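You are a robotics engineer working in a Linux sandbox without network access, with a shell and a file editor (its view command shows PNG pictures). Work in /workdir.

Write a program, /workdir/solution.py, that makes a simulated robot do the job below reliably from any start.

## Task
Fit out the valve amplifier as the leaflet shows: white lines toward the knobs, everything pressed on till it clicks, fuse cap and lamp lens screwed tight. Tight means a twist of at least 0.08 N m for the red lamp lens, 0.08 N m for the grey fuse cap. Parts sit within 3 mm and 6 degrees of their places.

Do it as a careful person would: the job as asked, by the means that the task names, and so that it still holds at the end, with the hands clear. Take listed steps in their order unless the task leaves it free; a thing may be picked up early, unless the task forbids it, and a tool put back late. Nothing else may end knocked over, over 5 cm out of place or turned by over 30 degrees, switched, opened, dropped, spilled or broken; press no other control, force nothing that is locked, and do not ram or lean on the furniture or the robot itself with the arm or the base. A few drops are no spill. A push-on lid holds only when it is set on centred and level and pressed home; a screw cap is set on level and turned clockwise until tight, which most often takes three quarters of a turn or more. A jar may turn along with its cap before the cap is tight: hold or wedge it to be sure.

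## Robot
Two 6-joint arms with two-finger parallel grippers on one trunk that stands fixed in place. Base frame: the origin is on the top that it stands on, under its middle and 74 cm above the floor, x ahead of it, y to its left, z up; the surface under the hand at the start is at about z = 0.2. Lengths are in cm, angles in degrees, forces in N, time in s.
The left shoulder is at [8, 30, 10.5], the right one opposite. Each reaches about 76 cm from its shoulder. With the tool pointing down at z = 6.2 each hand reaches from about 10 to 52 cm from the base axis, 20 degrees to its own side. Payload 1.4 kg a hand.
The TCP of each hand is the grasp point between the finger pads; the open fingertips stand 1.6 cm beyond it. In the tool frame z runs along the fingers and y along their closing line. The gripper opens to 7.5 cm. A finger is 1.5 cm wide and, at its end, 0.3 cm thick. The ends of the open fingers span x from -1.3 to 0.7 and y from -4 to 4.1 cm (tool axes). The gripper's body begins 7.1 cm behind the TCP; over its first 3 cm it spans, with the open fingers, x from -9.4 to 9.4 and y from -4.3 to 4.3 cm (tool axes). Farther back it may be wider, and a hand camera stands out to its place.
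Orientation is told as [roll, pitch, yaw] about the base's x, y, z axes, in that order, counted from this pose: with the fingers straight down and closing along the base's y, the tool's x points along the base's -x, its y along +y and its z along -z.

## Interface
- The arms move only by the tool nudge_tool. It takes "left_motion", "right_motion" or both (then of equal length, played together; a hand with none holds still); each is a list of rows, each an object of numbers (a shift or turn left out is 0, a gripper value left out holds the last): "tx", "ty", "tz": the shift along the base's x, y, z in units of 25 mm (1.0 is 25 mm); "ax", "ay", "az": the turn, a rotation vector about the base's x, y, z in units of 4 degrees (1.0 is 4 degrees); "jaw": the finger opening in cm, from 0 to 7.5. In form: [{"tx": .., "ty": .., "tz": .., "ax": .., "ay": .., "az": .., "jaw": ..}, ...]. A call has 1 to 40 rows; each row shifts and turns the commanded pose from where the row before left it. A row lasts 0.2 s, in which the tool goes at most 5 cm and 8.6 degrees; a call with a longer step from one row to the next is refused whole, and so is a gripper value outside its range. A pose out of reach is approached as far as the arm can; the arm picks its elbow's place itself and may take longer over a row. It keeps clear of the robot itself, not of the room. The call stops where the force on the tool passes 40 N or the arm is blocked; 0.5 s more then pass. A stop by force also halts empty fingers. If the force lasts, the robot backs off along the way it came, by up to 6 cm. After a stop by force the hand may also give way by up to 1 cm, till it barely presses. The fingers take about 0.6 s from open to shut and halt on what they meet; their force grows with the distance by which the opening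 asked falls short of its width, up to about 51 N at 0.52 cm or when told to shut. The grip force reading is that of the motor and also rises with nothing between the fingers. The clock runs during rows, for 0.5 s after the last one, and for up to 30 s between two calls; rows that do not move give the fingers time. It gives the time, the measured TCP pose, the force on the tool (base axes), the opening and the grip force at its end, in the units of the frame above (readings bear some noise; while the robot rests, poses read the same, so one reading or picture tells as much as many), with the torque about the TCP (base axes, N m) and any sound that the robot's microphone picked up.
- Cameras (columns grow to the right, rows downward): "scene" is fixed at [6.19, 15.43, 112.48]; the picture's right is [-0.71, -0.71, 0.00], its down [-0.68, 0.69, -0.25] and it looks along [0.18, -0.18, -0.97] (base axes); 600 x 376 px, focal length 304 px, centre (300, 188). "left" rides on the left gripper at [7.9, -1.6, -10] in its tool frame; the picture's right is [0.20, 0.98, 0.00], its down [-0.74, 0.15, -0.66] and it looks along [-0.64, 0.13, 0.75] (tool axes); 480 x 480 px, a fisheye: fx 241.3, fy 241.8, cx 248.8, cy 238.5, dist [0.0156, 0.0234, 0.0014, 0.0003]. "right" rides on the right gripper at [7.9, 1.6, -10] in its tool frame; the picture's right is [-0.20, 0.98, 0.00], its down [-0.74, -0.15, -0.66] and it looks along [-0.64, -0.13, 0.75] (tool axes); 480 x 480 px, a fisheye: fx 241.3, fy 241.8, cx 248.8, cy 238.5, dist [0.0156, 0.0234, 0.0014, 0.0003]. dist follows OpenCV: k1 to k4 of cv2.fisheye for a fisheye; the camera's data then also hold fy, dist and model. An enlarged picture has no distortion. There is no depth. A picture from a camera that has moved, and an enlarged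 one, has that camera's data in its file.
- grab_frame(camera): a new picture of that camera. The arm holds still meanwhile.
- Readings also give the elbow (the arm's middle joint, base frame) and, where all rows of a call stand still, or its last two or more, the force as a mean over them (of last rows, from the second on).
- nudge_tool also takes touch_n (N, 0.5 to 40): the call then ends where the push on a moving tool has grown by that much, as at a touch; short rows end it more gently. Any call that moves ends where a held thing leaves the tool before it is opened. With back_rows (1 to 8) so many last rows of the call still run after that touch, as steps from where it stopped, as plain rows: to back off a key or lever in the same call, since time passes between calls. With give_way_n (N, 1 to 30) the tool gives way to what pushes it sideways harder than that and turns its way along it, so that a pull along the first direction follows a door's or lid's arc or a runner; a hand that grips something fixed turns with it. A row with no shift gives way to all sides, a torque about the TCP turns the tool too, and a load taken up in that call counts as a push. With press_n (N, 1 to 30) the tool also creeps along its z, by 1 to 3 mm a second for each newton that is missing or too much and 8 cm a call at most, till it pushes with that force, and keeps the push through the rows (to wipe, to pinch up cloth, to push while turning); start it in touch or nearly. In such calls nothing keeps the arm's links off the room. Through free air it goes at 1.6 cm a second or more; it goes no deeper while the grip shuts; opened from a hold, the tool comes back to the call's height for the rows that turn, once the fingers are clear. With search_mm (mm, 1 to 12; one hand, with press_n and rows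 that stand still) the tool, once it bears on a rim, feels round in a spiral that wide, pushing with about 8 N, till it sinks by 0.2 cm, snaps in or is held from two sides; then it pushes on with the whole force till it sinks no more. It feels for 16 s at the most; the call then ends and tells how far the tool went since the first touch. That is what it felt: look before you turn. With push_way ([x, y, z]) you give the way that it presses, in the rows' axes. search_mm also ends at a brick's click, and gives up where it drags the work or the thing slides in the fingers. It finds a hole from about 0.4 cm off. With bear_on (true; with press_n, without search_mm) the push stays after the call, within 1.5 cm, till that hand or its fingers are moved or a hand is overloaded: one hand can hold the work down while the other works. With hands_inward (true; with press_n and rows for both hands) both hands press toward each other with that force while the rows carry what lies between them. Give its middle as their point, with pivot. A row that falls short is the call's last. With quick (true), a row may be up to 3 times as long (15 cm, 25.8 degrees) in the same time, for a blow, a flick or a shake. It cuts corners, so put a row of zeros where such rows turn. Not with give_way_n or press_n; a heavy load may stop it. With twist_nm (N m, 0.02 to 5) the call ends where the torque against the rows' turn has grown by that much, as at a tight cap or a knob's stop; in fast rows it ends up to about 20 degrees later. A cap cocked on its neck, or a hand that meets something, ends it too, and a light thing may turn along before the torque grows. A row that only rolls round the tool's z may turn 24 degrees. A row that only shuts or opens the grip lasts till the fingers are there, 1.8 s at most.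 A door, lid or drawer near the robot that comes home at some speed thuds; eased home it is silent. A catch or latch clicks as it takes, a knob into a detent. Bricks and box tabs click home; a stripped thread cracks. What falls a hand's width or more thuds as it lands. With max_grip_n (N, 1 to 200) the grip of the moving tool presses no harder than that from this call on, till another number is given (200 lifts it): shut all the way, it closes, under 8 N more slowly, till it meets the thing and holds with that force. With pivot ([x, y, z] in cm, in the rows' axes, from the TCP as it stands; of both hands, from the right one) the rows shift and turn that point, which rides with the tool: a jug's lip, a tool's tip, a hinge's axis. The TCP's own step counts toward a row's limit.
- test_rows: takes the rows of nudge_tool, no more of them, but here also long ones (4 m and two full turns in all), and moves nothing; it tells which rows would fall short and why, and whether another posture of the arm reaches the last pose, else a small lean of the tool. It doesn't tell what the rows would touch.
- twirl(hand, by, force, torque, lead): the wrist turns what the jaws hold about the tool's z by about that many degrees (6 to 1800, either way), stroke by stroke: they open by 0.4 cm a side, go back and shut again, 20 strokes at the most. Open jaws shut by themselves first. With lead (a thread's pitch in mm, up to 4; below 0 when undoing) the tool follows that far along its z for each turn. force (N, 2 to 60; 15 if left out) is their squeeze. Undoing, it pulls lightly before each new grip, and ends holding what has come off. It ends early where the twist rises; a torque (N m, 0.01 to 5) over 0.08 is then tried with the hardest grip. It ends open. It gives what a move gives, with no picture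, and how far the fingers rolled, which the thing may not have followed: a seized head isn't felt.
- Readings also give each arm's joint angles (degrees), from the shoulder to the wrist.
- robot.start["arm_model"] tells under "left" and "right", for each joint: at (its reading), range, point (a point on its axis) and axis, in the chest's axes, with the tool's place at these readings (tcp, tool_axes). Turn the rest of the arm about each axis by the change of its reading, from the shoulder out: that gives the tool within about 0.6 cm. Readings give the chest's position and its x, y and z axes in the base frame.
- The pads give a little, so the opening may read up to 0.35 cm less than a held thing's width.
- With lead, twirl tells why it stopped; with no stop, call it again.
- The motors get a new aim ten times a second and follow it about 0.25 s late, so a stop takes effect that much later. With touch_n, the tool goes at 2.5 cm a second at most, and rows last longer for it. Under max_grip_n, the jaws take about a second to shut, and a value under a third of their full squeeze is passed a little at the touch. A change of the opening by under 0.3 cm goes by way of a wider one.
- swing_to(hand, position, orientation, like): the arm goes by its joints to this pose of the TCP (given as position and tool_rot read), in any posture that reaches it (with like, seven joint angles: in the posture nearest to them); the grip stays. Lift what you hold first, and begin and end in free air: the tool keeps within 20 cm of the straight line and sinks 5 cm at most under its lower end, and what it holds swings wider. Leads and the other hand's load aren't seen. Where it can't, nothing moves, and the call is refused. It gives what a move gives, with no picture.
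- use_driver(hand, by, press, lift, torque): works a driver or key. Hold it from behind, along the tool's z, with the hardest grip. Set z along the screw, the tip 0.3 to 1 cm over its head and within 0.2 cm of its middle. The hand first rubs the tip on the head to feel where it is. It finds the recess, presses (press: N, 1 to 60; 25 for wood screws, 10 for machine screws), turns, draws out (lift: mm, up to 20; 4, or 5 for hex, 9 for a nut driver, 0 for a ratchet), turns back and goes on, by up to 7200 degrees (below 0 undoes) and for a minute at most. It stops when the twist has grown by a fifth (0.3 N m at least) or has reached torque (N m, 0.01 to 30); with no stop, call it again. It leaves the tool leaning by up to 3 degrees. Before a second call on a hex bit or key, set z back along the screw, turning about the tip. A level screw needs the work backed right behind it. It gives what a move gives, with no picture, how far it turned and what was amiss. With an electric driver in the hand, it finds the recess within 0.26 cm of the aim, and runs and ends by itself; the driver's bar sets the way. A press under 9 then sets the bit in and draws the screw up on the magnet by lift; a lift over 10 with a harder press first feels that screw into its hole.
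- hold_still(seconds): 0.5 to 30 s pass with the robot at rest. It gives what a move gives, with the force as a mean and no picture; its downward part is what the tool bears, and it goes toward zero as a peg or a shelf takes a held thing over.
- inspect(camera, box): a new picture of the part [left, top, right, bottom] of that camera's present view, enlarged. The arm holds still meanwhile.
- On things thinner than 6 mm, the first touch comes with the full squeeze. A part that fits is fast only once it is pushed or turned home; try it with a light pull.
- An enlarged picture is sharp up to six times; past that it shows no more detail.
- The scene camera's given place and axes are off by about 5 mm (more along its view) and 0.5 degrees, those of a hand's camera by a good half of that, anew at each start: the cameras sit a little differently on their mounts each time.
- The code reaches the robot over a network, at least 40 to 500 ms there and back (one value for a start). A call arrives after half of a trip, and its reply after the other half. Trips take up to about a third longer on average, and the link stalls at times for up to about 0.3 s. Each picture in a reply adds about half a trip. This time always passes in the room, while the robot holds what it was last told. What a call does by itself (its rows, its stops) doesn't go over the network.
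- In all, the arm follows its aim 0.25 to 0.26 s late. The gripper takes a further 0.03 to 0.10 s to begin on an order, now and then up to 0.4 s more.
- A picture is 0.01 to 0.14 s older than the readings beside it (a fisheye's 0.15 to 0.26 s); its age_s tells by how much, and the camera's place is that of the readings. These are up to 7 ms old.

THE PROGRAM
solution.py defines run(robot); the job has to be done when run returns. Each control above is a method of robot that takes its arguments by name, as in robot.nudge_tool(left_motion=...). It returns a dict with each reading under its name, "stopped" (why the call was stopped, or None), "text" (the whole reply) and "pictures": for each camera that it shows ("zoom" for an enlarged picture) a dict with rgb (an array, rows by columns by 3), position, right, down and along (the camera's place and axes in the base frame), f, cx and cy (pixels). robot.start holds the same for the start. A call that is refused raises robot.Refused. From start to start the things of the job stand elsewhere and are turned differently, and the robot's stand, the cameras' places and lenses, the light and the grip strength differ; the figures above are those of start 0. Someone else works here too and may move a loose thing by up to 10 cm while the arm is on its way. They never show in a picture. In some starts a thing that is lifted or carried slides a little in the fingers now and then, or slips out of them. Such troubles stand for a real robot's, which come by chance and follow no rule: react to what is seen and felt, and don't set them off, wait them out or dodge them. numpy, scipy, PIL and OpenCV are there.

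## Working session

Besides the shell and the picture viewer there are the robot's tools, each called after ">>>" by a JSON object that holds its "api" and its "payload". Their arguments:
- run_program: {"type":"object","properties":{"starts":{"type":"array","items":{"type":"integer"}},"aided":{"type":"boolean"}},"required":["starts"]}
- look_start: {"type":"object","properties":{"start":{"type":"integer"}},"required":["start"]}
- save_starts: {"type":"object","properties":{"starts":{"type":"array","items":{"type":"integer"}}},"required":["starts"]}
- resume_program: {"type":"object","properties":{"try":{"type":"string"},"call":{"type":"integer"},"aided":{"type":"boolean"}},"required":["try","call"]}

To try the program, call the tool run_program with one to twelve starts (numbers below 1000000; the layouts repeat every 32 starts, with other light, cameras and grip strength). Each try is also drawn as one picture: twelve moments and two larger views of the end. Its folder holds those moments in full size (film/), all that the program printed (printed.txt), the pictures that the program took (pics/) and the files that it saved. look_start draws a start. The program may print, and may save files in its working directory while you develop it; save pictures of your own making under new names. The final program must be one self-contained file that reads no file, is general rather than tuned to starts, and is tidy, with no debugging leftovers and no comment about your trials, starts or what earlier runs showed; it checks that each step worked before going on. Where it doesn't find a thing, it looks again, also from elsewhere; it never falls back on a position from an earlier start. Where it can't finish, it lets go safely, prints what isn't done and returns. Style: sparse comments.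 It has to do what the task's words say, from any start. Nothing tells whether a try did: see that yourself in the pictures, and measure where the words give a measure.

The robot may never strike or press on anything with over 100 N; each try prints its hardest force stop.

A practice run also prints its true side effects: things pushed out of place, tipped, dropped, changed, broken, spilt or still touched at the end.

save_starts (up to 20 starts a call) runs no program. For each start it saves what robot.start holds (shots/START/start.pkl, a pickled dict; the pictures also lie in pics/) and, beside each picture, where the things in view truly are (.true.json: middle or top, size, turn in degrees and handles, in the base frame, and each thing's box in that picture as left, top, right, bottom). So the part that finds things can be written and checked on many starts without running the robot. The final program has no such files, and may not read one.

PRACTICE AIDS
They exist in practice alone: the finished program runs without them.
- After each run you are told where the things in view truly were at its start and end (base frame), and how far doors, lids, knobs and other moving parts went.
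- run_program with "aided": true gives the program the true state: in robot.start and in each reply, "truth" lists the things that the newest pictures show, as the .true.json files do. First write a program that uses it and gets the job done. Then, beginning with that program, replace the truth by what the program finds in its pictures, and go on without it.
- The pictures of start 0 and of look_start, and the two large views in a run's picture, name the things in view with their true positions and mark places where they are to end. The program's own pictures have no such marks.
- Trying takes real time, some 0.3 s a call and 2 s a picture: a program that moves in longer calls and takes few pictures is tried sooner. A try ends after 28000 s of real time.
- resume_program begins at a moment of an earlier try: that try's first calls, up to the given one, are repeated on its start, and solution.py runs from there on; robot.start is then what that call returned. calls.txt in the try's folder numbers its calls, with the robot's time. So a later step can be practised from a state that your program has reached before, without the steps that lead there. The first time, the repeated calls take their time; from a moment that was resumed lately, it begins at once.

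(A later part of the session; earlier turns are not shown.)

```bash
cd /workdir; cat src/scout.py src/route.py; cat src/parts.py
```

```text
GONE = -0.12  # under this proof a part is taken not to be there


def settled(view, shift):
    """The view with its camera so moved that things no longer appear shifted."""
    view = copy.copy(view)
    view.T = pose(p=-shift) @ view.T
    return view


class Scout(Planner):
    """Finds the loose parts and keeps track of them."""

    duds = ()

    def failed(self, kind, T):
        """How often a part has been looked or reached for in vain about a pose."""
        return sum(overlap(kind, T, *dud) for dud in self.duds if dud[0] is kind)

    def close_up(self, part, T, views):
        """An enlarged picture of a part from a side that the views lack, or None."""
        kind, axis = part.kind, T[:3, 2]
        middle = apply(T, kind.length / 2 * UP)
        points = apply(T, np.outer((0.3, 0.6), kind.length * UP))
        sides = spin(2, np.flatnonzero(part.unseen)[::6])[:, :, 0] @ T[:3, :3].T

        def dislike(way):
            cost = 3 * np.abs(way[:, 2] - (0.6 if axis[2] > 0.9 else 0.85))
            for view in views:
                cost += 6 * np.maximum(way @ unit(view.eye - middle) - 0.75, 0)
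            if len(sides) and axis[2] > 0.9:
                cost -= 5 * (unit(way * (1, 1, 0)) @ sides.T > 0.6).mean(1)
            return cost
        arm, q = self.viewpoint(self.arms, points, dislike, [s for s in self.things(part) if s.distance(points).min() > 0])
        if arm is None:
            return None
        self.reach(arm, q)
        arm.wait()
        return self.look(arm, middle, 0.55 * kind.length + 2 + 2 * (part.T is None and axis[2] < 0.9))

    def identify(self, views, cells, fallen):
        """Gives poses to the missing parts that the views show among the cells."""
        def missing(kind):
            return [part for part in self.parts if part.kind is kind and part.T is None]

        def free(kind, T):
            top = apply(T, kind.balls[None, -1:, :3])
            return (clearance(top, np.zeros(1), [s for s in self.fixed + self.studs if s.high[2] > 5])[0] > -0.1
                    and not any(overlap(kind, T, part.kind, part.T) for part in self.parts if part.T is not None))
        kinds = dict.fromkeys(part.kind for part in self.parts if part.T is None)
        wanted = [(kind, lying) for kind in kinds for lying in (False, True) if fallen or kind is not FUSE and (kind.line or not lying)]
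        found = [(kind, *examine(kind, T, views)) for kind, T in propose(wanted, views, cells) if free(kind, T)]
        found += [(FUSE, 0.3, self.fuse_hole)] * (FUSE in kinds)
        found = [(kind, score * 0.4 ** min(self.failed(kind, T), 3), T) for kind, score, T in found if score > 0.015]
        looks = dict.fromkeys(kinds, 4)
        for kind, score, T in sorted(found, key=lambda each: each[0].doubt - each[1]):
            if not (missing(kind) and free(kind, T) and looks[kind]):
                continue
            part, T = missing(kind)[0], grounded(kind, T)
            if score - kind.doubt > 0.33:
                part.T = T
            elif score > 0.008:
                part.T = self.verify(part, T)
                if part.T is None:
                    looks[kind], self.duds = looks[kind] - 1, self.duds + ((kind, T),)

    def verify(self, part, T):
        """The pose of a part if near views show it about T, else None."""
        least = max(-0.04 * part.searches, GONE)
        views, proof, seen = [], least, None
        while len(views) < 2 and least - 0.07 < proof < 0.07:
            view = self.close_up(part, T, views)
            if not view:
                break
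            views.append(view)
            proof, seen, _ = scrutinise(part.kind, T, views)
        return seen if proof > least and max(in_view(part.kind, seen, view) for view in views) > 0.35 else None

    def search(self, place=None, fallen=True):
        """Looks for the missing parts: about a place, or all over the bench."""
        cells = work_area()
        cells = cells[apply(inv(self.arms[0].stand), cells)[:, 0] > 1]
        cells = cells[(clearance(cells[:, None], np.zeros(1), self.fixed) > -0.5) & (fallen | (cells[:, 2] < DECK))]
        if place is not None:
            cells = cells[np.argsort(np.linalg.norm((cells - place)[:, :2], axis=1))[:200]]
        for arm in self.arms:
            self.park(arm)
        self.unknown = [BLANKET]
        try:
            self.identify(self.survey(cells, 9 if place is None else 3), cells, fallen)
        finally:
            self.unknown = []
        for part in self.parts:
            part.searches = part.searches + fallen if part.T is None else 0

    def study(self, part):
        """Takes fresh pictures of a part for its exact pose and its white line."""
        kind, place = part.kind, part.middle
        for arm in self.arms:
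            if not (part.berth or in_sight(place[None], self.scene.eye, arm.solids()).all()):
                self.park(arm)
        views = [self.overlook(place, 0.55 * kind.length + 2)]
        views = [view for view in views if view.sees(apply(part.T, kind.balls[:, :3] + kind.radius * part.T[2, :3])).mean() > 0.7]
        enough = views and part.upright and not kind.line and kind is not FUSE
        proof = 0.0
        for look in range(3):
            view = None if enough and not look else self.close_up(part, part.T, views)
            views += [view] if view else []
            if not views:
                return
            proof, T, shifts = scrutinise(kind, part.T, views)
            if proof > GONE:
                unseen = part.unseen.sum()
                part.T, lined = part.find_line([settled(*each) for each in zip(views, shifts)], T)
                if lined or not part.upright or not 70 < part.unseen.sum() < unseen - 20:
                    return
            elif look:
                break
        if proof <= GONE:
            raise Gone(part)


RAISED = np.array([0.0, -15.0, 80.0, 65.0, 0.0, 0.0])


class NoWay(Snag):
    """No clear path was found."""


class Tree:
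    """Postures that are known to be joined to one end of a route."""

    def __init__(self, root):
        self.nodes, self.parents = root[None], np.array([-1])

    def grow(self, vias, clear):
        first = apart(vias[:, None], self.nodes).argmin(1)
        at = self.nodes[first]
        q = at[:, None] + np.arange(1, 7)[:, None] * ((vias - at) * 1.3 / np.maximum(apart(at, vias), 7.8)[:, None])[:, None]
        steps = clear(q.reshape(-1, 6)).reshape(-1, 6).cumprod(1).sum(1)
        went = np.flatnonzero(steps)
        self.nodes, self.parents = np.r_[self.nodes, q[went, steps[went] - 1]], np.r_[self.parents, first[went]]
        return np.arange(len(self.nodes) - len(went), len(self.nodes))

    def back(self, node):
        return [] if node < 0 else [self.nodes[node]] + self.back(self.parents[node])


def route(start, goal, room_at, rng):
    """A joint path that keeps clear of everything; room_at gives the clearance of postures."""
    ends, care = np.array([start, goal]), 1.0
    tight = room_at(ends) - 0.25

    def clear(q):
        return room_at(q) >= np.minimum((tight + 0.12 * care * apart(q[:, None], ends)).min(1), 1 + 2 * care)

    def free(a, b):
        q = np.linspace(a, b, int(apart(a, b) / 1.3) + 2)[1:-1]
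        return clear(q[2::4]).all() and clear(q[::4]).all() and clear(q[1::2]).all()

    def shortened(path):
        for k in range(len(path) - 1, 1, -1):
            if free(path[0], path[k]):
                return [path[0]] + shortened(path[k:])
        return path if len(path) < 3 else [path[0]] + shortened(path[1:])

    def lifted(q, share):
        return q + (RAISED - q) * share * np.array([0, 1, 1, 1, 0.7, 0])

    if free(start, goal):
        return [start, goal]
    for share in (0.25, 0.5, 0.75, 1.0):
        path = [start, lifted(start, share), lifted(goal, share), goal]
        if all(free(path[k], path[k + 1]) for k in (1, 0, 2)):
            return shortened(path)
    trees = Tree(start), Tree(goal)
    for turn in range(240):
        care = min(1.0, 1.25 - turn / 200)
        tree, other = trees[turn % 2], trees[1 - turn % 2]
        vias = np.r_[lifted(start + (goal - start) * rng.uniform(-0.1, 1.1, (14, 6)), rng.uniform(0, 1, (14, 1))),
                     rng.choice(tree.nodes, 16)] + rng.normal(0, 14, (30, 6))
        new = tree.grow(np.clip(vias, (-140, -50, 28, -85, -85, -115), (140, 110, 170, 85, 85, 115)), clear)
        gaps = apart(tree.nodes[new, None], other.nodes)
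        for k in rng.permutation(len(new))[:3]:
            if free(tree.nodes[new[k]], other.nodes[gaps[k].argmin()]):
                path = tree.back(new[k])[::-1] + other.back(gaps[k].argmin())
                return shortened(path[::-1] if turn % 2 else path)
    raise NoWay("no clear way for the arm")


# Colours as log(red / green), log(blue / green) and log brightness, then the spread of each.
BLUE = (-0.34, 0.43, 4.35, 0.13, 0.13, 0.4)
RED = (0.9, -0.18, 4.1, 0.2, 0.1, 0.4)
SCARLET = (1.15, -0.17, 4.35, 0.38, 0.1, 0.5)
BROWN = (0.345, -0.32, 4.05, 0.065, 0.12, 0.36)
BLACK = (0.02, -0.11, 3.68, 0.12, 0.13, 0.3)
GREY = (-0.035, -0.07, 4.2, 0.04, 0.055, 0.3)
SLATE = (-0.03, -0.03, 4.72, 0.018, 0.018, 0.35)
MIRROR = (-0.037, -0.055, 4.45, 0.035, 0.04, 0.3)
SILVER = (-0.03, -0.05, 5.0, 0.02, 0.025, 0.42)
NICKEL = (0.03, -0.13, 4.9, 0.08, 0.1, 0.4)
BRASS = (0.09, -0.49, 4.72, 0.025, 0.06, 0.5)
CREAM = (0.0, -0.23, 4.6, 0.04, 0.05, 0.32)


class Kind:
    """A sort of part. Its frame has z along its axis, from its foot, and x toward its white line.

    body: stretches (s, s, radius); grips: heights at which to hold it; line: (s, s, radius) of the white line;
    skin: rings (colour, s, radius, axial share of the normal, radius of what lies beside it);
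    sketch: the edges that show from afar; slant: of its axis when it lies; doubt: how easily other things pass for it."""

    slant = doubt = 0.0

    def __init__(self, name, body, grips, shape, skin, line=None, sketch=None):
        self.name, self.body, self.grips, self.shape, self.line = name, body, grips, shape, line
        self.length, self.radius = body[-1][1], max(r for _, _, r in body)
        self.standoff = min(self.length - grips[0], 3.2) + 2.6
        self.least_share = 0.42 if self.length > 4 else 0.55
        self.balls = np.array([(0, 0, s, r) for a, b, r in body for s in
                               np.linspace(min(a + 0.8 * r, (a + b) / 2), max(b - 0.8 * r, (a + b) / 2), math.ceil((b - a) / r))])
        spots = []
        for colour, s, r, lean, beside in skin:
            for angle in (45, 135, 225, 315) if lean else (-35, -12, 12, 35):
                way, out = spin(2, angle)[:, 0], spin(2, angle if lean else math.copysign(90, angle))[:, 0]
                spots.append((s * UP + r * way, lean * UP + math.sqrt(1 - lean ** 2) * way, s * UP + beside * out, colour[:3], colour[3:]))
        colours = [ring[0] for ring in skin]
        patches = np.float32([[colour == each for each in dict.fromkeys(colours)] for colour in colours]).repeat(4, 0)
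        self.skin, self.patches, self.sketch = np.float32(spots).swapaxes(0, 1), patches / patches.sum(0), sketch or shape


def valve(name, colour, bulb, grips, glass, dome):
    top = bulb[-1][1]
    crown = [v for a in np.radians([0, 12, 25, 40, 55, 70]) for v in (top - 1.15 * (1 - math.sin(a)), dome * math.cos(a))]
    rings, flanks = [(1.4, 1.5, 1.5), (3.4, 1.5, 1), (top - 1.15, dome, 0.3)], [(1.5, 1.5, 1.5, 3.3, 1.5), (1, *crown)]
    opaque = [(1.4, 3.4, 1.5), (top - 1.15, top - 0.6, dome - 0.11), (4.3, top - 2, 1.15)]
    shape = Shape(rings + [(4.3, 1.2, 0.5), (top - 2, 1.2, 0.3)], flanks + [glass], opaque)
    sketch = Shape(rings, flanks + [(0.7, 4.4, 1.05, top - 2, 1.05)], opaque)
    skin = [(colour, 1.9, 1.5, 0, 2.1), (colour, 2.9, 1.5, 0, 2.1), (GREY, 4.9, 1.15, 0, 1.9), (GREY, top - 2.6, 1.15, 0, 1.9),
            (MIRROR, top - 0.8, dome - 0.1, 0, 2.1), (MIRROR, top - 0.3, 0.95, 0.85, 2.1)]
    return Kind(name, [(0, 1.4, 1.0), (1.4, 3.4, 1.5)] + bulb, grips, shape, skin, (1.65, 3.15, 1.53), sketch)


def button(name, radius, height, grip, side, top):
    shape = Shape([(0, radius - 0.01, 1), (height, radius - 0.09, 1)], [(1, 0, radius, height - 0.1, radius)],
                  [(0, height - 0.1, radius - 0.01)])
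    skin = [(top, height, r, 1, radius + 0.4) for r in (0.2, radius - 0.4)] + [(side, height / 2, radius, 0, radius + 0.5)]
    return Kind(name, [(0, height, radius)], (grip,), shape, skin)


CAPACITOR = Kind("blue capacitor", [(0, 1.4, 1.0), (1.4, 2.6, 1.5), (2.6, 8.9, 1.75)], (6.4, 5.0, 7.8),
                 Shape([(1.4, 1.5, 1), (2.6, 1.72, 1), (8.88, 1.66, 0.6), (8.92, 1.35, 1)],
                       [(1, 1.5, 1.5, 2.5, 1.5), (1, 2.8, 1.75, 8.7, 1.75)], [(1.4, 2.6, 1.5), (2.6, 8.8, 1.74), (8, 8.9, 1.65)]),
                 [(BLUE, 3.3, 1.75, 0, 2.3), (BLUE, 8.2, 1.75, 0, 2.3), (BLUE, 8.9, 1.55, 1, 2.3), (BLACK, 1.9, 1.5, 0, 2.1),
                  (SILVER, 8.9, 0.8, 1, 1.55)], (3.2, 8.3, 1.78))
SMALL = valve("small red valve", RED, [(3.4, 7.8, 1.4)], (5.0, 5.9), (0.5, 3.6, 1.43, 6.6, 1.43), 1.42)
TALL = valve("tall black valve", BLACK, [(3.4, 10.0, 1.65)], (6.8, 5.4, 8.1), (0.5, 4.2, 1.65, 8.6, 1.65), 1.62)
BIG = valve("big brown valve", BROWN, [(3.4, 5.5, 1.8), (5.5, 8.9, 2.2), (8.9, 11.6, 1.6)], (7.7,),
            (0.4, 3.6, 1.45, 5, 1.78, 7.2, 2.2, 8, 2.2, 8.6, 2.05, 9.8, 1.5), 1.5)
CAN = Kind("screening can", [(0, 8.5, 1.9)], (6.4, 7.2, 7.8),
           Shape([(0, 1.92, 1), (8.5, 1.7, 1), (8.5, 0.78, 1)], [(1, 0, 1.92, 1, 1.92, 1.2, 1.88, 8.1, 1.88)],
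                 [(0, 8.2, 1.88), (8, 8.5, 1.7)]),
           [(SILVER, 8.5, 1.25, 1, 2.3), (SILVER, 8.5, 1.25, 1, 0.2), (MIRROR, 7.0, 1.9, 0, 2.5)])
FUSE = Kind("fuse", [(0, 3.2, 0.3)], (2.9,),
            Shape([(3.2, 0.27, 1), (2.6, 0.31, 0.5), (0.6, 0.31, 0.5), (0, 0.27, 1)], [(1, 0, 0.305, 3.2, 0.305)], [(0, 3.2, 0.3)]),
            [(NICKEL, 1.0, 0.3, 0, 0.8), (NICKEL, 2.3, 0.3, 0, 0.8), (NICKEL, 2.9, 0.3, 0, 0.8), (SILVER, 3.2, 0.05, 1, 0.7)])
CAP = button("grey fuse cap", 1.1, 2.3, 1.6, GREY, SLATE)
LENS = button("red lamp lens", 1.13, 1.9, 1.4, RED, SCARLET)
BIG_KNOB = button("big cream knob", 1.58, 2.0, 1.35, CREAM, BRASS)
KNOB = button("small black knob", 1.09, 2.0, 1.35, BLACK, BRASS)
BIG.slant, CAP.doubt = 6.0, 0.1
PAD = np.array([-0.2, 0.0, 1.0])  # the point of the tool that is laid on a part's axis


def grasp_poses(turn, tilt, height):
    """Tool poses in a part's frame. At turn 0 the camera is on the white line's side; tilt lowers the camera."""
    turn, tilt, height = np.broadcast_arrays(turn, tilt, height)
    G = np.zeros(turn.shape + (4, 4))
    G[..., :3, :3] = spin(2, turn + 180) @ spin(1, -tilt) @ TOOL_DOWN
    G[..., :3, 3] = height[..., None] * UP - G[..., :3, :3] @ PAD
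    G[..., 3, 3] = 1
    return G
```

```bash
cd /workdir; cat src/plan.py; sed -n 1,110p src/station.py
```

```text
TURNS = np.arange(-180, 180, 10.0)
TILTS = np.array([-70, -60, -50, -40, -25, -10, 0, 10, 15, 20, 30, 40, 45, 50, 55, 60, 65, 70.0])
OPENINGS = ((2.4, 0.0), (1.3, 1.0), (0.7, 2.5))  # how much wider than a part the fingers open, and what that costs
FRONT_PLACES = lattice((-23, 4, 0), (2, 32), 2.0)[::2, ::2].reshape(-1, 3)
ALL_PLACES = lattice((-1, -2, MAT / 2), (24, 38), 4.0).reshape(-1, 3)
SUMS = (np.arange(36)[:, None] + np.arange(36) + 18) % 36  # where the sum of two turns stands among the turns
REGRASP = 6.0


def turned(T, turns):
    """A pose turned about its own z axis by each of the angles."""
    return T @ np.array([pose(R) for R in spin(2, turns)])


def grasps(kind):
    """The grasps by which a part may be set in, by turn, tilt and height, and what each costs."""
    turn, tilt, grip = np.meshgrid(TURNS, TILTS, np.arange(len(kind.grips)), indexing="ij")
    return grasp_poses(turn, tilt, np.array(kind.grips)[grip]), np.abs(tilt - 20) / 30 + 2 * (tilt < -15) + 0.3 * grip


def in_gap(place):
    return abs(place[0] - GAP) < 2.5 and abs(place[1]) < 20.5


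def rake_trail(start, end, lean):
    """Poses of a can that is set down, slid over the table and lifted; at first it leans ahead by so many degrees."""
    way, count = unit(end - start), math.ceil(np.linalg.norm(end - start) / 2)
    steps = ([(start + high * UP, lean + tip) for high, tip in (((7.2, 8), (4.8, 8)) if in_gap(start) else ((2.8, 0), (0.7, 0)))]
             + [(start + share * (end - start), lean * (1 - share)) for share in np.linspace(0, 1, count + 1)]
             + [(end - 0.5 * way + high * UP, 0) for high in (0, 2.8)])
    return np.array([pose(rot(tip * np.cross(UP, way)), foot + (0.65 + 0.033 * tip) * UP) for foot, tip in steps])


class Planner(Station):
    """Chooses arms, grasps and viewpoints."""

    def obstacles(self, arm, part):
        other = self.other(arm)
        return self.things(part) + other.solids(5.5, other.parked)[:1] + other.solids(q=other.parked)[1:]

    def effort(self, arm, T, ways, solids, jaw):
        """What it costs to work at each of the tool poses T and to pass through those of the ways; inf if it can't be done."""
        q, margin = arm.joints_for(np.array([T] + ways))
        laden = len(arm.load) > 0
        margin = np.minimum(margin[0], margin.min(0) + 2)
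        room = np.where(margin > 4 - 1.5 * laden, 2.0, -1.0)
        for each in q:
            ok = room > 0
            room[ok] = np.minimum(room[ok], self.room(arm, each[ok], solids, 2.0, jaw=jaw, load=NO_LOAD) + 0.15 * laden)
        ok, cost = room > 0, np.full(room.shape, np.inf)
        if ok.any():
            q = q[:, ok]
            body = np.min([arm.leeway(each, jaw=jaw, load=NO_LOAD) for each in q], 0, initial=5)
            cost[ok] = (np.maximum(20 - margin[ok], 0) / 12 + 2.5 * np.maximum(1.1 - room[ok], 0) ** 3 + 0.4 * (5 - body) ** 2
                        + np.abs(q[0]) @ (0, 0, 0, 0, 1 / 60, 1 / 250) + np.maximum(np.abs(q[0, :, 0]) - 85, 0) / 8)
        return cost

    def pick_costs(self, arm, part, T, jaw):
        ok = (T[..., 2, 2] < -0.3) & (np.abs(T[..., 2, 1]) < 0.45)
        cost, T = np.full(ok.shape, np.inf), T[ok]
        ways = [backed(T, part.kind.standoff), raised(T, 3.0)]
        cost[ok] = self.effort(arm, T, ways, self.obstacles(arm, part), jaw) + 5 * np.abs(T[:, 2, 1]) + 3 * part.failures(T)
        return cost

    def place_costs(self, arm, part, berth, T):
        ways = [raised(T, berth.entry + 1.5), backed(T, part.kind.standoff - 0.5)]
        return self.effort(arm, T, ways, self.obstacles(arm, part), 2 * part.kind.radius + 1.2) + 1.5 * part.failures(T) ** 2

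    def aim_for(self, part, berth):
        self.weigh(part, lambda arm, G: self.place_costs(arm, part, berth, berth.T @ G))
        part.seats = {berth: np.where((TURNS != 0) & bool(part.kind.line), np.inf, 0), **part.seats}

    def weigh(self, part, final_costs):
        """Works out what it costs to finish with a part: from each turn in a free hole of the rack, and from each grasp."""
        kind, (G, awkward), part.seats = part.kind, grasps(part.kind), {}
        direct = {arm: final_costs(arm, G) + awkward for arm in self.arms}
        part.grasps = {arm: cost if kind.line else cost[SUMS].min(0) for arm, cost in direct.items()}
        for hole in self.rack if kind.line else []:
            if clearance(apply(hole.T, kind.balls[None, :, :3]), kind.balls[:, 3], self.loose(part))[0] > 1:
                there = {arm: self.place_costs(arm, part, hole, hole.T @ G)[SUMS] for arm in self.arms}
                onward = np.min([(there[arm] + direct[arm]).min((1, 2, 3)) for arm in self.arms], 0)
                again = sum(np.abs(wrap(TURNS - turn)) < 35 for each, turn in part.racked if each is hole)
                part.seats[hole] = onward = np.minimum(onward, 2 * REGRASP) + REGRASP * (1 + again)
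                for arm in self.arms:
                    part.grasps[arm] = np.minimum(part.grasps[arm], (there[arm].T + onward).T.min(0) + awkward)

    def plan_grasp(self, part):
        """The cheapest way to take a part for setting it in: (cost, arm, tool pose in the part's frame, jaw)."""
        G, best = grasps(part.kind)[0], (np.inf, None, None, None)
        lines = np.r_[0, np.flatnonzero(part.unseen[::10])]
        for gap, extra in OPENINGS:
            for arm in self.arms if best[0] > 2 + extra else []:
                jaw = 2 * part.kind.radius + gap
                total = self.pick_costs(arm, part, part.T @ G, jaw) + extra + np.mean([np.roll(part.grasps[arm], k, 0) for k in lines], 0)
                if total.min() < best[0]:
                    best = total.min(), arm, G.reshape(-1, 4, 4)[total.argmin()], jaw
        return best

    def rests(self, part, places):
        """Poses in which a part may be put down on the way, and the cost of taking it on from each."""
        kind, things, upright = part.kind, self.things(part), not part.kind.line
        turns = [np.eye(3)] if upright else spin(2, TURNS[::3]) @ spin(1, -90 + kind.slant)
        high = kind.length / 2 if upright else kind.radius - 0.03 * kind.slant
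        P = np.array([pose(R, place + high * UP - R[:, 2] * kind.length / 2) for place in places for R in turns])
        P = P[clearance(np.array([apply(T, kind.balls[:, :3]) for T in P]), kind.balls[:, 3], things) > 2.5]
        onward = np.full(len(P), np.inf)
        for arm in self.arms:
            pick = self.pick_costs(arm, part, P[:, None, None] @ grasps(kind)[0][::6, :, 0], 2 * kind.radius + 2.4)
            onward = np.minimum(onward, (pick.min(1) + part.grasps[arm][..., 0].mean(0)).min(1))
        return P, np.minimum(onward, 35)

    def plan_rest(self, arm, part, G, rests):
        """The cheapest tool pose for putting down a part that is held by the grasp G, and its cost."""
        turns = TURNS[::18 if part.kind.line else 1] - math.degrees(math.atan2(-G[0, 1], G[1, 1]))
        T = rests[0][:, None] @ turned(np.eye(4), turns) @ G
        cost = self.pick_costs(arm, part, T, 2 * part.kind.radius + 1.6) + rests[1][:, None]
        return (cost.min(), T.reshape(-1, 4, 4)[cost.argmin()]) if cost.size else (np.inf, None)

    def plan_relay(self, part, rests, shallow):
        """Like plan_grasp, for bringing a part to one of the rests first; the fingers stop so many cm short."""
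        kind, best, step = part.kind, (np.inf, None, None, None), 5.0 if shallow else 10.0
        heights = kind.grips + (kind.length - 0.6,) if part.upright else np.linspace(0.22, 0.88, 7) * kind.length
        turn, tilt, height = np.meshgrid(np.arange(-180, 180, step), np.arange(-140, 141, step), heights, indexing="ij")
        G = backed(grasp_poses(turn, tilt, height), shallow)
        for arm in self.arms:
            pick = np.array([self.pick_costs(arm, part, part.T @ G, 2 * kind.radius + gap) + extra for gap, extra in OPENINGS])
            pick += np.abs(height - kind.grips[0]) / 2.5 + 2 * (np.abs(height / kind.length - 0.54) > 0.3) + 4 * shallow
            for count, flat in enumerate(np.argsort(pick.min((0, 1)), axis=None)[:60]):
                j, k = np.unravel_index(flat, pick.shape[2:])
                wide, i = np.unravel_index(pick[..., j, k].argmin(), pick.shape[:2])
                cost = 1.5 * pick[wide, i, j, k] + 4
                if cost + count / 2 < best[0]:
                    cost += self.plan_rest(arm, part, G[i, j, k], rests)[0]
                    if cost < best[0]:
                        best = cost, arm, G[i, j, k], 2 * kind.radius + OPENINGS[wide][0]
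        return best

    def plan(self, part):
        """What plan_grasp or plan_relay gives, whichever is cheaper; and for the latter, the rests."""
        best = self.plan_grasp(part), None
        for dear, places, shallows in ((15 if part.kind.line else 8, FRONT_PLACES, [0]), (25, ALL_PLACES, [0, 0.3, 0.6])):
            rests = None
            for shallow in shallows:
                if best[0][0] > dear + 25 * shallow and not part.berth:
                    rests = rests or self.rests(part, places)
                    best = min(best, (self.plan_relay(part, rests, shallow), rests), key=lambda each: each[0][0])
        return best

    def trail_costs(self, can, trail, arm, G):
        T = [each @ G for each in trail]
        return self.effort(arm, T[2], T, self.obstacles(arm, can), 2 * CAN.radius)

    def trails(self, part):
        """Trails on which a can takes a small part into the open: from behind it in the gap, else set over it."""
        place = part.middle * (1, 1, 0)
        if in_gap(place):
            return [rake_trail(np.array([GAP, place[1] - (4.1 + lean / 40) * way, 0]), np.array([GAP, 21.5 * way, 0]), lean)
                    for way in (-1, 1) for lean in (6, 15, 24)]
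        P, onward = self.rests(part, place + np.concatenate([far * spin(2, TURNS[::3])[:, :, 0] for far in (6, 9)]))
        trails = [rake_trail(place, T[:3, 3] * (1, 1, 0), 0) for T in P[np.argsort(onward)[:(onward < 7).sum()]]]
        return [trail for trail in trails if clearance(trail[:, None, :3, 3] + UP, np.ones(1), self.things(part)).min() > 1.2][:3]

    def plan_rake(self, trails):
        """The can with which one of the trails can be followed, if any."""
        cans = [part for part in self.parts if part.kind is CAN and part.T is not None and not part.fitted and trails]
        for can in cans:
            self.weigh(can, lambda arm, G: np.min([self.trail_costs(can, trail, arm, G) for trail in trails], 0))
        costs = [self.plan(can)[0][0] for can in cans]
        return cans[np.argmin(costs)] if min(costs, default=np.inf) < 38 else None

    def plan_strokes(self, part, berth):
        """The arm and the tool poses, in clockwise order, of the longest stroke that turns a cap."""
        turn, tilt = np.meshgrid(np.arange(180, -180, -5.0), (0, 10, 15, 20, 25, 30, 40))
        T, best = berth.T @ grasp_poses(turn, tilt, np.array(part.kind.grips[0])), (6, None, None)
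        for arm in self.arms:
            cost = self.effort(arm, raised(T, -0.25), [raised(T, 2.0)], self.obstacles(arm, part), 2 * part.kind.radius + 1.6)
            for row, poses in zip(cost, T):
                for limit in (1.5, 2.2, 3.0, 4.0):
                    edges = np.flatnonzero(np.diff(np.r_[0, row < limit, 0]))
                    for a, b in edges.reshape(-1, 2):
                        a, b = max(a, (a + b) // 2 - 15), min(b, (a + b) // 2 + 16)
                        worth = (b - a) * 4 / (1 + limit)
                        if worth > best[0]:
                            best = worth, arm, poses[a:b]
        if best[1] is None:
            raise Snag("no room to turn the " + part.kind.name)
        return best[1:]

    def viewpoint(self, arms, points, dislike, screens):
        """The arm and posture from which to see the points; dislike rates the directions from them to the camera."""
        place, best = points.mean(0), (np.inf, None, None)
        for arm in arms:
            x, y, _ = place - arm.shoulder
            q = self.rng.uniform((-65, -40, 35, -80, -80, -110), (65, 80, 165, 82, 80, 110), (60000, 6))
            q[:, 0] += np.clip(math.degrees(math.atan2(y, x)), -70, 70)
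            q[0] = arm.q
            T = arm.pose_at(q)
            eye = T[:, :3] @ arm.mount[:, 3]
            sight, far = (unit(place - eye)[:, None] @ T[:, :3, :3])[:, 0], np.linalg.norm(place - eye, axis=1)
            ok = (sight @ arm.mount[:3, 2] > 0.73) & (sight[:, 0] > -0.33) & (far > 19) & (far < 56) & (eye[:, 2] > place[2] + 5)
            q, eye = q[ok], eye[ok]
            cost = dislike(unit(eye - place)) + far[ok] / 22 + apart(q, arm.q) / 100
            for solid in screens + self.other(arm).solids(5.5, load=False):
                for point in points:
                    cost[solid.hides(eye, point)] += 2.5
            order = np.argsort(cost)[:500]
            solids = self.things() + self.other(arm).solids() + [box((-45, -70, 0), (40, 70, 10))] + self.unknown
            order = order[self.room(arm, q[order], solids) > 3]
            order = order[self.room(arm, q[order], self.other(arm).solids()) > 5.5]
            if len(order) and cost[order[0]] < best[0]:
                best = cost[order[0]], arm, q[order[0]]
        return best[1:]


BLANKET = box((-45, -70, 0), (40, 70, 12.5))  # all that parts not yet found may take up


def work_area():
    """Places on the table where loose parts may be."""
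    P = lattice(np.array([-0.5, 1.0, 0.0]), (34, 47), 2.0).reshape(-1, 3)
    P[:, 2] = ground(P) + 1.4
    return P[np.hypot(P[:, 0], P[:, 1]) < 53]


def swung(arm, turn, lean):
    """The raised posture, turned outward and leaning ahead by so many degrees."""
    return RAISED + (turn * SIDE[arm.hand], lean, -0.7 * lean, 0.3 * lean, 0, 0)


class Station:
    """The robot at its bench: where things are, how to get about and how to look."""

    def __init__(self, robot):
        self.robot, self.rng = robot, np.random.default_rng(1)
        self.arms = [Arm(robot, hand) for hand in SIDE]
        self.scene = View(robot.start["pictures"]["scene"])
        self.body, self.fixed, self.studs, self.parts = [], [], stud_solids(), [Part(berth.kind) for berth in LEAFLET]
        self.unknown, self.way_out, self.rack, self.fuse_hole = [BLANKET], None, [], None

    def other(self, arm):
        return self.arms[arm is self.arms[0]]

    def loose(self, but=None):
        return [s for part in self.parts if part is not but and part.T is not None for s in part.solids()]

    def things(self, but=None):
        return self.fixed + self.studs + self.loose(but)

    def room(self, arm, q, solids=None, most=6.0, **hand):
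        """Clearance of an arm in each of the postures q."""
        if not len(q):
            return np.zeros(0)
        P, radii = arm.balls(q + arm.offset, arm.base, **hand)
        solids = solids or self.things() + self.unknown + self.other(arm).solids()
        return np.min([clearance(P, radii, solids, most), (P[..., 2] - radii).min(1) - MAT, arm.leeway(q, **hand)], 0)

    def go(self, arm, q, jaw=None):
        arm.jaw = arm.jaw if jaw is None else jaw
        solids = self.things() + self.unknown + self.other(arm).solids()
        arm.travel(route(arm.q, q, lambda via: self.room(arm, via, solids), self.rng), jaw)

    def park(self, arm):
        if np.abs(arm.q - arm.parked).max() > 5:
            self.go(arm, arm.parked)

    def stand_clear(self):
        """Raises the arms and swings them out of the scene camera's way."""
        bench = lattice(np.array([35.0, -5, 6]), (15, 36), 3.0).reshape(-1, 3)
        for arm in self.arms:
            arm.parked = max([swung(arm, turn, lean) for turn in (75, 95, 115, 135) for lean in (0, 25, 48)],
                             key=lambda q: in_sight(bench, self.scene.eye, arm.solids(q=q)).mean() - abs(q[0]) / 1500 - q[1] / 600)
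            here = fk(arm.hand, arm.q)
            q, margin = ik(arm.hand, np.array([nudged(here, np.array([0, 0, 12, 0, -lean, 0])) for lean in range(20, 65, 5)]))
            arm.travel([arm.q, q[np.argmax(np.minimum(margin, 3))], RAISED, arm.parked])

    def around(self, place):
        """The parts that may hide what is at a place."""
        known = [part.solids() for part in self.parts if part.T is not None]
        return [s for solids in known if min(s.distance(place[None])[0] for s in solids) > 0 for s in solids]

    def overlook(self, place, half):
        """A picture of the scene camera, enlarged about a place."""
        scene = self.scene
        whole = np.array(scene.rgb.shape[1::-1])
        size = whole * np.clip(half * scene.scale(place) / whole[1], 1 / 12, 0.49)
        uv = np.clip(scene.project(place), size, whole - size)
        frame_box = [float(v) for v in np.clip(np.r_[uv - size, uv + size], 0, np.tile(whole, 2))]
        view = View(self.robot.inspect(camera="scene", box=frame_box)["pictures"]["zoom"], scene.T)
        view.screens = self.fixed + self.arms[0].solids(6.0) + self.arms[1].solids(6.0) + self.around(place)
        view.doubt, view.cast = 0.07, scene.cast
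        return view

    def look(self, arm, place, half):
        view = arm.look(place, half)
        arms = arm.fingers() + arm.solids(5.0)[:2] + self.other(arm).solids(5.0, load=False)
        view.screens = self.fixed + [solid for solid in arms if solid.distance(view.eye[None])[0] > 0] + self.around(place)
        view.cast = arm.lens.cast
        return view

    def find_chassis(self):
        """Places the scene camera and the robot in the bench frame, if the sockets show."""
        scene = self.scene
        for guess in guess_chassis(View(self.robot.grab_frame(camera="scene")["pictures"]["scene"]))[:10]:
            scene.T = inv(guess) @ scene.told
            view = self.overlook(SOCKETS.mean(0), 15)
            told = view.T
            seen = sight_sockets(view, SOCKETS, 2.0, (3, 3))
            if seen and len(seen[0]) >= 5:
                break
        else:
            return False

        def shift(x):
            return pose(spin(2, x[8]), (x[6], x[7], 0))

        def misfit(x):
            pixels = view.project(seen[0], nudged(shift(x) @ told, x)) - seen[1]
            return np.r_[pixels.ravel() / 0.1, x / (0.5, 0.5, 0.8, 0.4, 0.4, 0.4, 20, 20, 20)]
        x = least_squares(misfit, np.zeros(9)).x
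        scene.T, scene.cast = nudged(shift(x) @ scene.T, x), colour_cast(view)
        stand = shift(x) @ inv(guess)
        self.body = body_solids(stand, wide=False)
```

```bash
cd /workdir; ls -d runs/*start31 runs/*start95 runs/*start159 runs/*start63 runs/*start127 2>/dev/null; for r in $(ls -d runs/*start31 runs/*start95 runs/034_start159); do echo == $r; grep -m2 FOUND $r/log.txt | cut -c1-420; tail -1 $r/log.txt | cut -c1-200; done; cat src/berths.py; sed -n 60,134p src/room.py
```

```text
runs/030_start31
runs/033_start95
runs/034_start159
runs/035_start159
== runs/030_start31
[55 90s p18] cal left 8
== runs/033_start95
[121 220s p45]   FOUND C[-15.6 23.5 4.5]0.00 C[-17.4 8.2 4.5]0.00 r[20.2 31.4 1.6]L30.00 r? can[10.3 -23.5 4.4]0.00 can[.5 -30.0 4.4]0.00 B[3.2 23.0 6.4]0.00 B[-.1 37.3 2.1]L-90.00 T[-30.6 24.2 1.8]L-1610.00 f[-9.6 22.9 1.8]0.00 lens[10.8 -38.6 1.0]0.00 cap[-20.6 -12.3 1.2]0.00 K[7.9 -31.5 1.1]0.00 k[-5.6 -20.5 1.1]0.00 k[-5.6 -27.6 1.1]0.00
[147 269s p54]   FOUND r?
[1098 2163s p242] END ['r', 'can'] cpu94 real3707
== runs/034_start159
[119 219s p44]   FOUND C[-15.5 23.5 4.5]0.00 C[-17.4 8.1 4.5]0.00 r[20.2 31.4 1.6]L30.00 r[-27.7 33.9 4.6]0.00 can[10.3 -23.6 4.3]0.00 can[.5 -30.0 4.4]0.00 B[3.3 23.0 6.4]0.00 B[-.3 37.3 2.1]L-120.00 T[-30.4 24.4 1.6]L-1600.00 f[-9.6 22.9 1.8]0.00 lens[10.7 -38.5 1.0]0.00 cap[-20.7 -12.3 1.3]0.00 K[8.0 -31.5 1.1]0.00 k[-5.6 -27.6 1.1]0.00 k[-5.6 -20.5 1.1]0.00
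[273 470s p61] END ['r', 'r', 'can', 'can', 'B', 'B', 'T', 'f', 'lens', 'cap', 'K', 'k', 'k'] cpu34 real846


class Berth:
    """Where a part belongs: a mark to aim by, its foot's rise over that when home, and how far above home it meets rims."""

    def __init__(self, name, kind, mark, place, rise, *rims, hold="click"):
        self.name, self.kind, self.mark, self.place, self.rims, self.entry, self.hold = name, kind, mark, place, rims, rims[0], hold
        self.T = pose(spin(2, 180), place + rise * UP)


PIN_HOLE = Shape([(0, 0.16, 0.6)], [], [(-2, -1, 0.01)])
RACK_HOLE = Shape([(0, 1.08, 1)], [], [(-2, -1, 0.01)])
SOCKET = Cluster([(Shape([(-1.5, 1.65, 0.4), (-0.12, 1.65, 0.7), (0, 1.53, 0.7), (0, 0.43, 1)], [(0.7, -1.5, 1.65, -0.12, 1.65)],
                         [(-1.5, -0.12, 1.65), (-0.2, 0, 1.53)]), np.zeros(3))]
                 + [(PIN_HOLE, 0.875 * spin(2, 22.5 + 45 * k)[:, 0]) for k in range(8)])
SHAFT = Shape([(0.2, 0.3, 1), (1.33, 0.3, 1), (1.5, 0.13, 1)], [(1, 0.2, 0.3, 1.33, 0.3)], [(0, 1.33, 0.3)])
LAMP = Shape([(0, 0.75, 1), (0.92, 0.75, 1), (1.08, 0.6, 1), (1.08, 0.4, 1)], [(1, 0, 0.75, 0.92, 0.75)],
             [(0, 0.92, 0.75), (0.9, 1.08, 0.6), (1, 1.35, 0.4)])
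HOLDER = Shape([(0, 0.73, 1), (2.1, 0.73, 1), (2.2, 0.65, 0.4), (2.2, 0.45, 0.4), (2.1, 0.35, 1)], [(1, 0, 0.73, 2.1, 0.73)],
               [(0, 2.1, 0.73)])
LEAFLET = ([Berth("rear socket %d" % (k + 1), CAPACITOR, SOCKET, SOCKETS[5 + k], -1.37, 1.37) for k in (0, 1)]
           + [Berth("socket %d" % (k + 1), SMALL, SOCKET, SOCKETS[k], -1.37, 1.37) for k in (0, 1)]
           + [Berth("socket %d" % (k + 1), CAN, SMALL.shape, SOCKETS[k] - 1.37 * UP, -0.1, 7.9, 1.47) for k in (0, 1)]
           + [Berth("socket %d" % (k + 1), kind, SOCKET, SOCKETS[k], -1.37, 1.37) for k, kind in ((2, BIG), (3, BIG), (4, TALL))]
           + [Berth("the fuse holder", FUSE, HOLDER, FRONT[4], 0.05, 2.15, hold="rest"),
              Berth("the lamp", LENS, LAMP, FRONT[3], 0.37, 1.1, 0.6, hold="screw"),
              Berth("the fuse holder", CAP, HOLDER, FRONT[4], 1.68, 1.57, 0.52, hold="screw")]
           + [Berth("the %s shaft" % name, kind, SHAFT, FRONT[k], 0.35, 1.15)
              for k, (name, kind) in enumerate((("volume", BIG_KNOB), ("bass", KNOB), ("treble", KNOB)))])


def berth_of(kind):
    return next(berth for berth in LEAFLET if berth.kind is kind)


def wrap(angle):
    return (angle + 180) % 360 - 180


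def raised(T, height):
    return pose(p=height * UP) @ T


def heading(T):
    """How far a part is turned from facing the knobs."""
    return math.degrees(math.atan2(-T[1, 0], -T[0, 0]))


def backed(T, distance):
    return T @ pose(p=(0, 0, -distance))


class Part:
    """One part: its pose, if known, and the sides on which its white line may yet be."""

    def __init__(self, kind):
        self.kind, self.fitted, self.seats, self.grasps, self.rakes = kind, False, {}, {}, 0
        self.missed, self.tried, self.racked, self.searches = np.full(3, np.inf), [], [], 0
        self.forget()

    def forget(self):
        self.T, self.berth = None, None
        self.unseen = np.full(360, self.kind.line is not None)

    @property
    def middle(self):
        return apply(self.T, self.kind.length / 2 * UP)

    @property
    def upright(self):
        return self.T[2, 2] > 0.9

    def solids(self, T=None):
        T = self.T if T is None else T
        return [Solid(T @ pose(p=(0, 0, (a + b) / 2)), (r, (b - a) / 2)) for a, b, r in self.kind.body]

    def failures(self, T):
        """How often the work has gone wrong about each of the tool poses."""
        return sum(np.linalg.norm((T - failed) * (1, 1, 1, 0.1), axis=(-2, -1)) < 0.6 for failed in self.tried)

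    def find_line(self, views, T):
        """The pose turned so that its x points to the white line, or else to where that most likely is."""
        if not self.kind.line:
            return T, True
        turn, bare = white_line(self.kind, views, T)
        if turn is not None:
            self.unseen[:] = False
            return T @ pose(spin(2, turn)), True
        if self.unseen.any() or bare[0]:
            self.unseen = self.unseen & ~bare if (self.unseen & ~bare).any() else ~bare
            turn = int(np.argmax(np.cos(np.radians(np.arange(360)[:, None] - np.flatnonzero(self.unseen))).sum(1) + 999 * self.unseen))
            self.unseen, T = np.roll(self.unseen, -turn), T @ pose(spin(2, turn))
        return T, False


def clearance(P, radii, solids, most=6.0):
    """Least distance of each set of balls (N, S, 3) from the solids."""
    P = P.astype(np.float32)
    room = np.full(len(P), most)
    low, high = (P - radii[:, None]).min(1), (P + radii[:, None]).max(1)
    for solid in solids:
        gap = np.maximum(solid.low - high, low - solid.high).max(1)
        near = np.flatnonzero((gap < room) & (room > -1))
        if len(near):
            d = solid.distance(P[near].reshape(-1, 3)).reshape(len(near), -1) - radii
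            room[near] = np.minimum(room[near], d.min(1))
    return room


FINGER = np.array([(x, r, z, r) for z, r, xs in (
    (1.4, 0.2, (-0.8, -0.2, 0.4)), (0.7, 0.27, (-1.35, -0.5, 0.35)), (0.0, 0.35, (-2.0, -0.9, 0.25)),
    (-1.0, 0.55, (-2.7, -1.3, 0.1)), (-2.2, 0.8, (-3.5, -1.8, -0.1)), (-3.8, 1.25, (-5.0, -2.8, -0.6)),
    (-5.6, 1.5, (-8.3, -6.0, -3.4, -0.8))) for x in xs])
PALM = np.array([(x, y, -7.6, 1.7) for x in (-8.2, -5.6, -3.1, -0.5) for y in (-3.1, 0.0, 3.1)]
                + [(-4.4, 0, -11, 3.5), (-4.4, 0, -14, 3.5), (-4.4, 0, -17, 4.6), (-8.5, 0, -10, 1.9)])
BOOM = np.array([(8.5, 1.7, -10.9, 2.1), (5.8, 1.3, -10.8, 1.1), (3.4, 1.0, -10.6, 1.1), (1.0, 0.6, -10.4, 1.1)])


def hand_balls(hand, jaw):
    """Balls (x, y, z, radius) that fill the gripper and its camera, in the tool frame."""
    finger = FINGER + (0, jaw / 2, 0, 0)
    return np.r_[finger, finger * (1, -1, 1, 1), PALM, BOOM * (1, -SIDE[hand], 1, 1)]


def link_balls(joints):
    """Balls along the upper arm and forearm, from the joints that chain() gives."""
    shares = np.array([(0.35, 0.65, 0, 0), (0, 1, 0, 0), (0, 0.75, 0.25, 0), (0, 0.5, 0.5, 0), (0, 0.25, 0.75, 0),
                       (0, 0, 1, 0), (0, 0, 0.5, 0.5)])
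    return shares @ joints, np.array([4.5, 7.0, 6.5, 5.5, 5.0, 5.0, 6.0])


def chassis_solids():
    """The chassis and its two transformers."""
    solids = [box((-11.5, -16, 0), (11.5, 16, DECK))]
    for s in (1, -1):
        solids += [box((5.5, 11 * s - 4.2, DECK), (10.5, 11 * s + 4.2, 13.2)), box((4.2, 11 * s - 3.3, DECK), (11.6, 11 * s + 3.3, 12.3))]
    return solids


def stud_solids():
    """The sockets, shafts, lamp and fuse holder."""
    return ([rod(p - 1.5 * UP, p, 1.65) for p in SOCKETS]
            + [rod(p, p + high * UP, r) for p, high, r in zip(FRONT, (1.5, 1.5, 1.5, 1.45, 2.2), (0.3, 0.3, 0.3, 0.75, 0.75))])


def leaflet_solids(front, left, right):
    slope = spin(1, 34.5)
    middle = np.array([front + 1.3, (left + right) / 2, 7.0]) + slope @ (3.0, 0, 16.5)
    return [box((front, right, 0), (front + 21, left, 7.0)), Solid(pose(slope, middle), (3.2, (left - right) / 2 - 1.2, 17.5))]


def bench_solids():
    """The rack, the leaflet and the neighbouring workplaces."""
    solids = leaflet_solids(15.8, 22.8, -22.8) + leaflet_solids(15.5, 88, 44.6) + leaflet_solids(2.5, -53.5, -90)
    solids.append(box((-12.7, 20, 0), (12.7, 32.4, RACK_TOP)))
    return solids + [box((-12.2, 38.8, 0), (-7.8, 57, 1.6)), rod((-3, 44.5, 0), (-3, 44.5, 1.9), 1.7), box((1, 38.6, 0), (6.3, 56, 1.0)),
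                     box((10, 40, 0), (12, 55, 3.0)), box((-12, 57, 0), (11, 76, 5.6)), box((-30, -95, 0), (2, -60, 9))]


def body_solids(stand, wide):
    """The camera's mast and the arms' feet: as they are, or as widely as the robot keeps clear of them."""
    solids = [rod(*apply(stand, ((0, 0, 0), (0, 0, 3.5))), 5 + 0.8 * wide), rod(*apply(stand, ((0.5, 0, 0), (-17, 0, 60))), 3.4 + 0.8 * wide)]
    for side in (1, -1):
        foot = stand @ pose(p=(SHOULDER_X, SHOULDER_Y * side, 0))
        plates = ((4.6, 11.8, 2.6), (4.6, 10, 4.8), (4.6, 7.5, 6.3)) if wide else ((3.6, 10, 1),)
        solids += [box((-x, -y, 0), (x, y, high), foot) for x, y, high in plates]
        solids += [rod(*apply(foot, (low * UP, high * UP)), r) for low, high, r in ((0, 5, 3.6), (5, 14.5, 5 + wide))]
    return solids
```

```bash
cd /workdir; tail -40 runs/034_start159/log.txt | cut -c1-220; ls runs/034_start159 runs/035_start159; ls runs/033_start95 | head -30
```

```text
[202 372s p61]   seat socket 1[1 13]0 turn80 tilt56 h6.2
[205 376s p61]  SNAG the small red valve does not come up @ persist:2350 <lambda>:2578 fit:2361 insert:2178 offer:2131 lift:2035
[206 378s p61]   seat socket 1[1 13]0 turn80 tilt56 h6.2
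[209 383s p61]   TEXT nudge_tool stopped in row 2 (right hand): the arm was blocked; the commanded pose is now the measured one ['stopped in row 2 (right hand): the arm was blocked; the commanded pose is now the measured
[210 384s p61]  SNAG the small red valve does not come up @ persist:2350 <lambda>:2578 fit:2361 insert:2178 offer:2131 lift:2035
[211 385s p61]   seat socket 1[1 13]0 turn80 tilt56 h6.2
[214 389s p61]  SNAG the small red valve does not come up @ persist:2350 <lambda>:2578 fit:2361 insert:2178 offer:2131 lift:2035
[215 391s p61]   seat socket 1[1 13]0 turn80 tilt56 h6.2
[218 395s p61]  SNAG the small red valve does not come up @ persist:2350 <lambda>:2578 fit:2361 insert:2178 offer:2131 lift:2035
[219 396s p61]   seat socket 1[1 13]0 turn80 tilt56 h6.2
[222 401s p61]  SNAG the small red valve does not come up @ persist:2350 <lambda>:2578 fit:2361 insert:2178 offer:2131 lift:2035
[223 402s p61]   seat socket 1[1 13]0 turn80 tilt56 h6.2
[226 406s p61]  SNAG the small red valve does not come up @ persist:2350 <lambda>:2578 fit:2361 insert:2178 offer:2131 lift:2035
[227 408s p61]   seat socket 1[1 13]0 turn80 tilt56 h6.2
[230 412s p61]  SNAG the small red valve does not come up @ persist:2350 <lambda>:2578 fit:2361 insert:2178 offer:2131 lift:2035
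[230 412s p61] FAILED 2 dev cap
[230 412s p61]   seat the rack[-10 29]-10 turn80 tilt56 h6.2
[233 416s p61]  SNAG the small red valve does not come up @ persist:2350 set_aside:2402 insert:2178 offer:2131 lift:2035
[234 418s p61]   seat the rack[-10 29]-10 turn80 tilt56 h6.2
[237 422s p61]  SNAG the small red valve does not come up @ persist:2350 set_aside:2402 insert:2178 offer:2131 lift:2035
[238 423s p61]   seat the rack[-10 29]-10 turn80 tilt56 h6.2
[241 427s p61]  SNAG the small red valve does not come up @ persist:2350 set_aside:2402 insert:2178 offer:2131 lift:2035
[242 429s p61]   seat the rack[-10 29]-10 turn80 tilt56 h6.2
[245 433s p61]  SNAG the small red valve does not come up @ persist:2350 set_aside:2402 insert:2178 offer:2131 lift:2035
[246 434s p61]   seat the rack[-10 29]-10 turn80 tilt56 h6.2
[247 436s p61]   TEXT nudge_tool stopped in row 2 (right hand): the force on the tool passed its limit at 40 N (the readings are from after the stop); the commanded pose is now the measured one ['stopped in row 2 (right 
[250 440s p61]  SNAG the small red valve does not come up @ persist:2350 set_aside:2402 insert:2178 offer:2131 lift:2035
[251 441s p61]   seat the rack[-10 29]-10 turn80 tilt56 h6.2
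[254 446s p61]  SNAG the small red valve does not come up @ persist:2350 set_aside:2402 insert:2178 offer:2131 lift:2035
[255 447s p61]   seat the rack[-10 29]-10 turn80 tilt56 h6.2
[258 452s p61]  SNAG the small red valve does not come up @ persist:2350 set_aside:2402 insert:2178 offer:2131 lift:2035
[259 453s p61]   seat the rack[-10 29]-10 turn80 tilt56 h6.2
[262 457s p61]  SNAG the small red valve does not come up @ persist:2350 set_aside:2402 insert:2178 offer:2131 lift:2035
[262 457s p61] CRASH Stuck('dev cap') run:2580 empty_hand:2397 persist:2346 _rec:2539
[262 457s p61]   seat the rack[-10 29]-10 turn80 tilt56 h6.2
[265 462s p61]  SNAG the small red valve does not come up @ persist:2350 set_aside:2402 insert:2178 offer:2131 lift:2035
[267 464s p61]   TEXT nudge_tool stopped in row 3 (right hand): the force on the tool passed its limit at 46 N (the readings are from after the stop); the commanded pose is now the measured one ['stopped in row 3 (right 
[270 467s p61]   TEXT nudge_tool stopped in row 4 (right hand): the force on the tool passed its limit at 67 N (the readings are from after the stop); the commanded pose is now the measured one ['stopped in row 4 (right 
[273 470s p61]   TEXT nudge_tool stopped in row 4 (right hand): the force on the tool passed its limit at 52 N (the readings are from after the stop); the commanded pose is now the measured one ['stopped in row 4 (right 
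[273 470s p61] END ['r', 'r', 'can', 'can', 'B', 'B', 'T', 'f', 'lens', 'cap', 'K', 'k', 'k'] cpu34 real846
runs/034_start159:
calls.txt
film
film.png
log.txt
pics
printed.txt
solution.py
state00.pkl
state01.pkl
state02.pkl
views.pkl

runs/035_start159:
calls.txt
film
film.png
log.txt
pics
printed.txt
solution.py
calls.txt
film
film.png
log.txt
pics
printed.txt
solution.py
state00.pkl
state01.pkl
state02.pkl
state03.pkl
state04.pkl
state06.pkl
state07.pkl
state08.pkl
state09.pkl
state10.pkl
state11.pkl
state12.pkl
state13.pkl
state14.pkl
views.pkl
```

```bash
cd /workdir; cat runs/035_start159/log.txt | cut -c1-220 | tail -30; cat exp/x1.py; ls runs/035_start159/pics | tail; ls runs/034_start159/pics | tail -8; sed -n 190,202p runs/034_start159/calls.txt | cut -c1-150
```

```text
[4 373s p0]   TEXT nudge_tool None ['right hand out of reach, approached as far as the arm can: row 3 (row 3: the arm would meet the other arm; short by 1.5 cm and 2.0 degrees)']
[13 389s p0]   TEXT nudge_tool None ["right hand out of reach, approached as far as the arm can: row 1 (row 1: the arm would meet the robot's body; short by 1.7 cm and 3.0 degrees)"]

def run(robot):
    spy=Spy(robot);spy.start=dict(robot.start,pictures=pickle.load(open('/workdir/shots/0/start.pkl','rb'))['pictures'])
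    arm=Arm(spy,'right');arm.jaw=0
    def show(tag):
        r=robot.grab_frame(camera='right');t=[t for t in r['truth'] if 'red valve' in t['name'] and t['centre'][0]<20]
        print(tag,arm.reply['right_position'],arm.reply['right_ft_force'],arm.gap,arm.reply['stopped'],[(x['centre'],x.get('tilt')) for x in t],[l[:150] for l in arm.reply['text'].split('\n') if 'reach' in l])
    arm.anchor();show('start');T0=arm.tool
    for f in ((0,0,6),(0,0,12),(6,0,3),(12,0,3),(0,-8,3),(0,-16,3),(0,-8,16)):
        arm.push(pose(p=unit(np.array(f,float)))@arm.tool,PAD,np.array(f,float));show(f);arm.anchor();arm.relax()
248_right.json
248_right.png
251_right.json
251_right.png
254_right.json
254_right.png
258_right.json
258_right.png
262_right.json
262_right.png
219_zoom.json
219_zoom.png
220_zoom.json
220_zoom.png
225_zoom.json
225_zoom.png
228_zoom.json
228_zoom.png
190 355.4 s nudge_tool
191 356.6 s nudge_tool
192 357.0 s inspect
193 358.4 s nudge_tool
194 358.8 s test_rows
195 361.1 s nudge_tool
196 362.4 s nudge_tool
197 363.6 s nudge_tool
198 364.6 s swing_to
199 366.5 s nudge_tool
200 368.4 s nudge_tool
201 370.4 s nudge_tool
202 371.9 s nudge_tool
```

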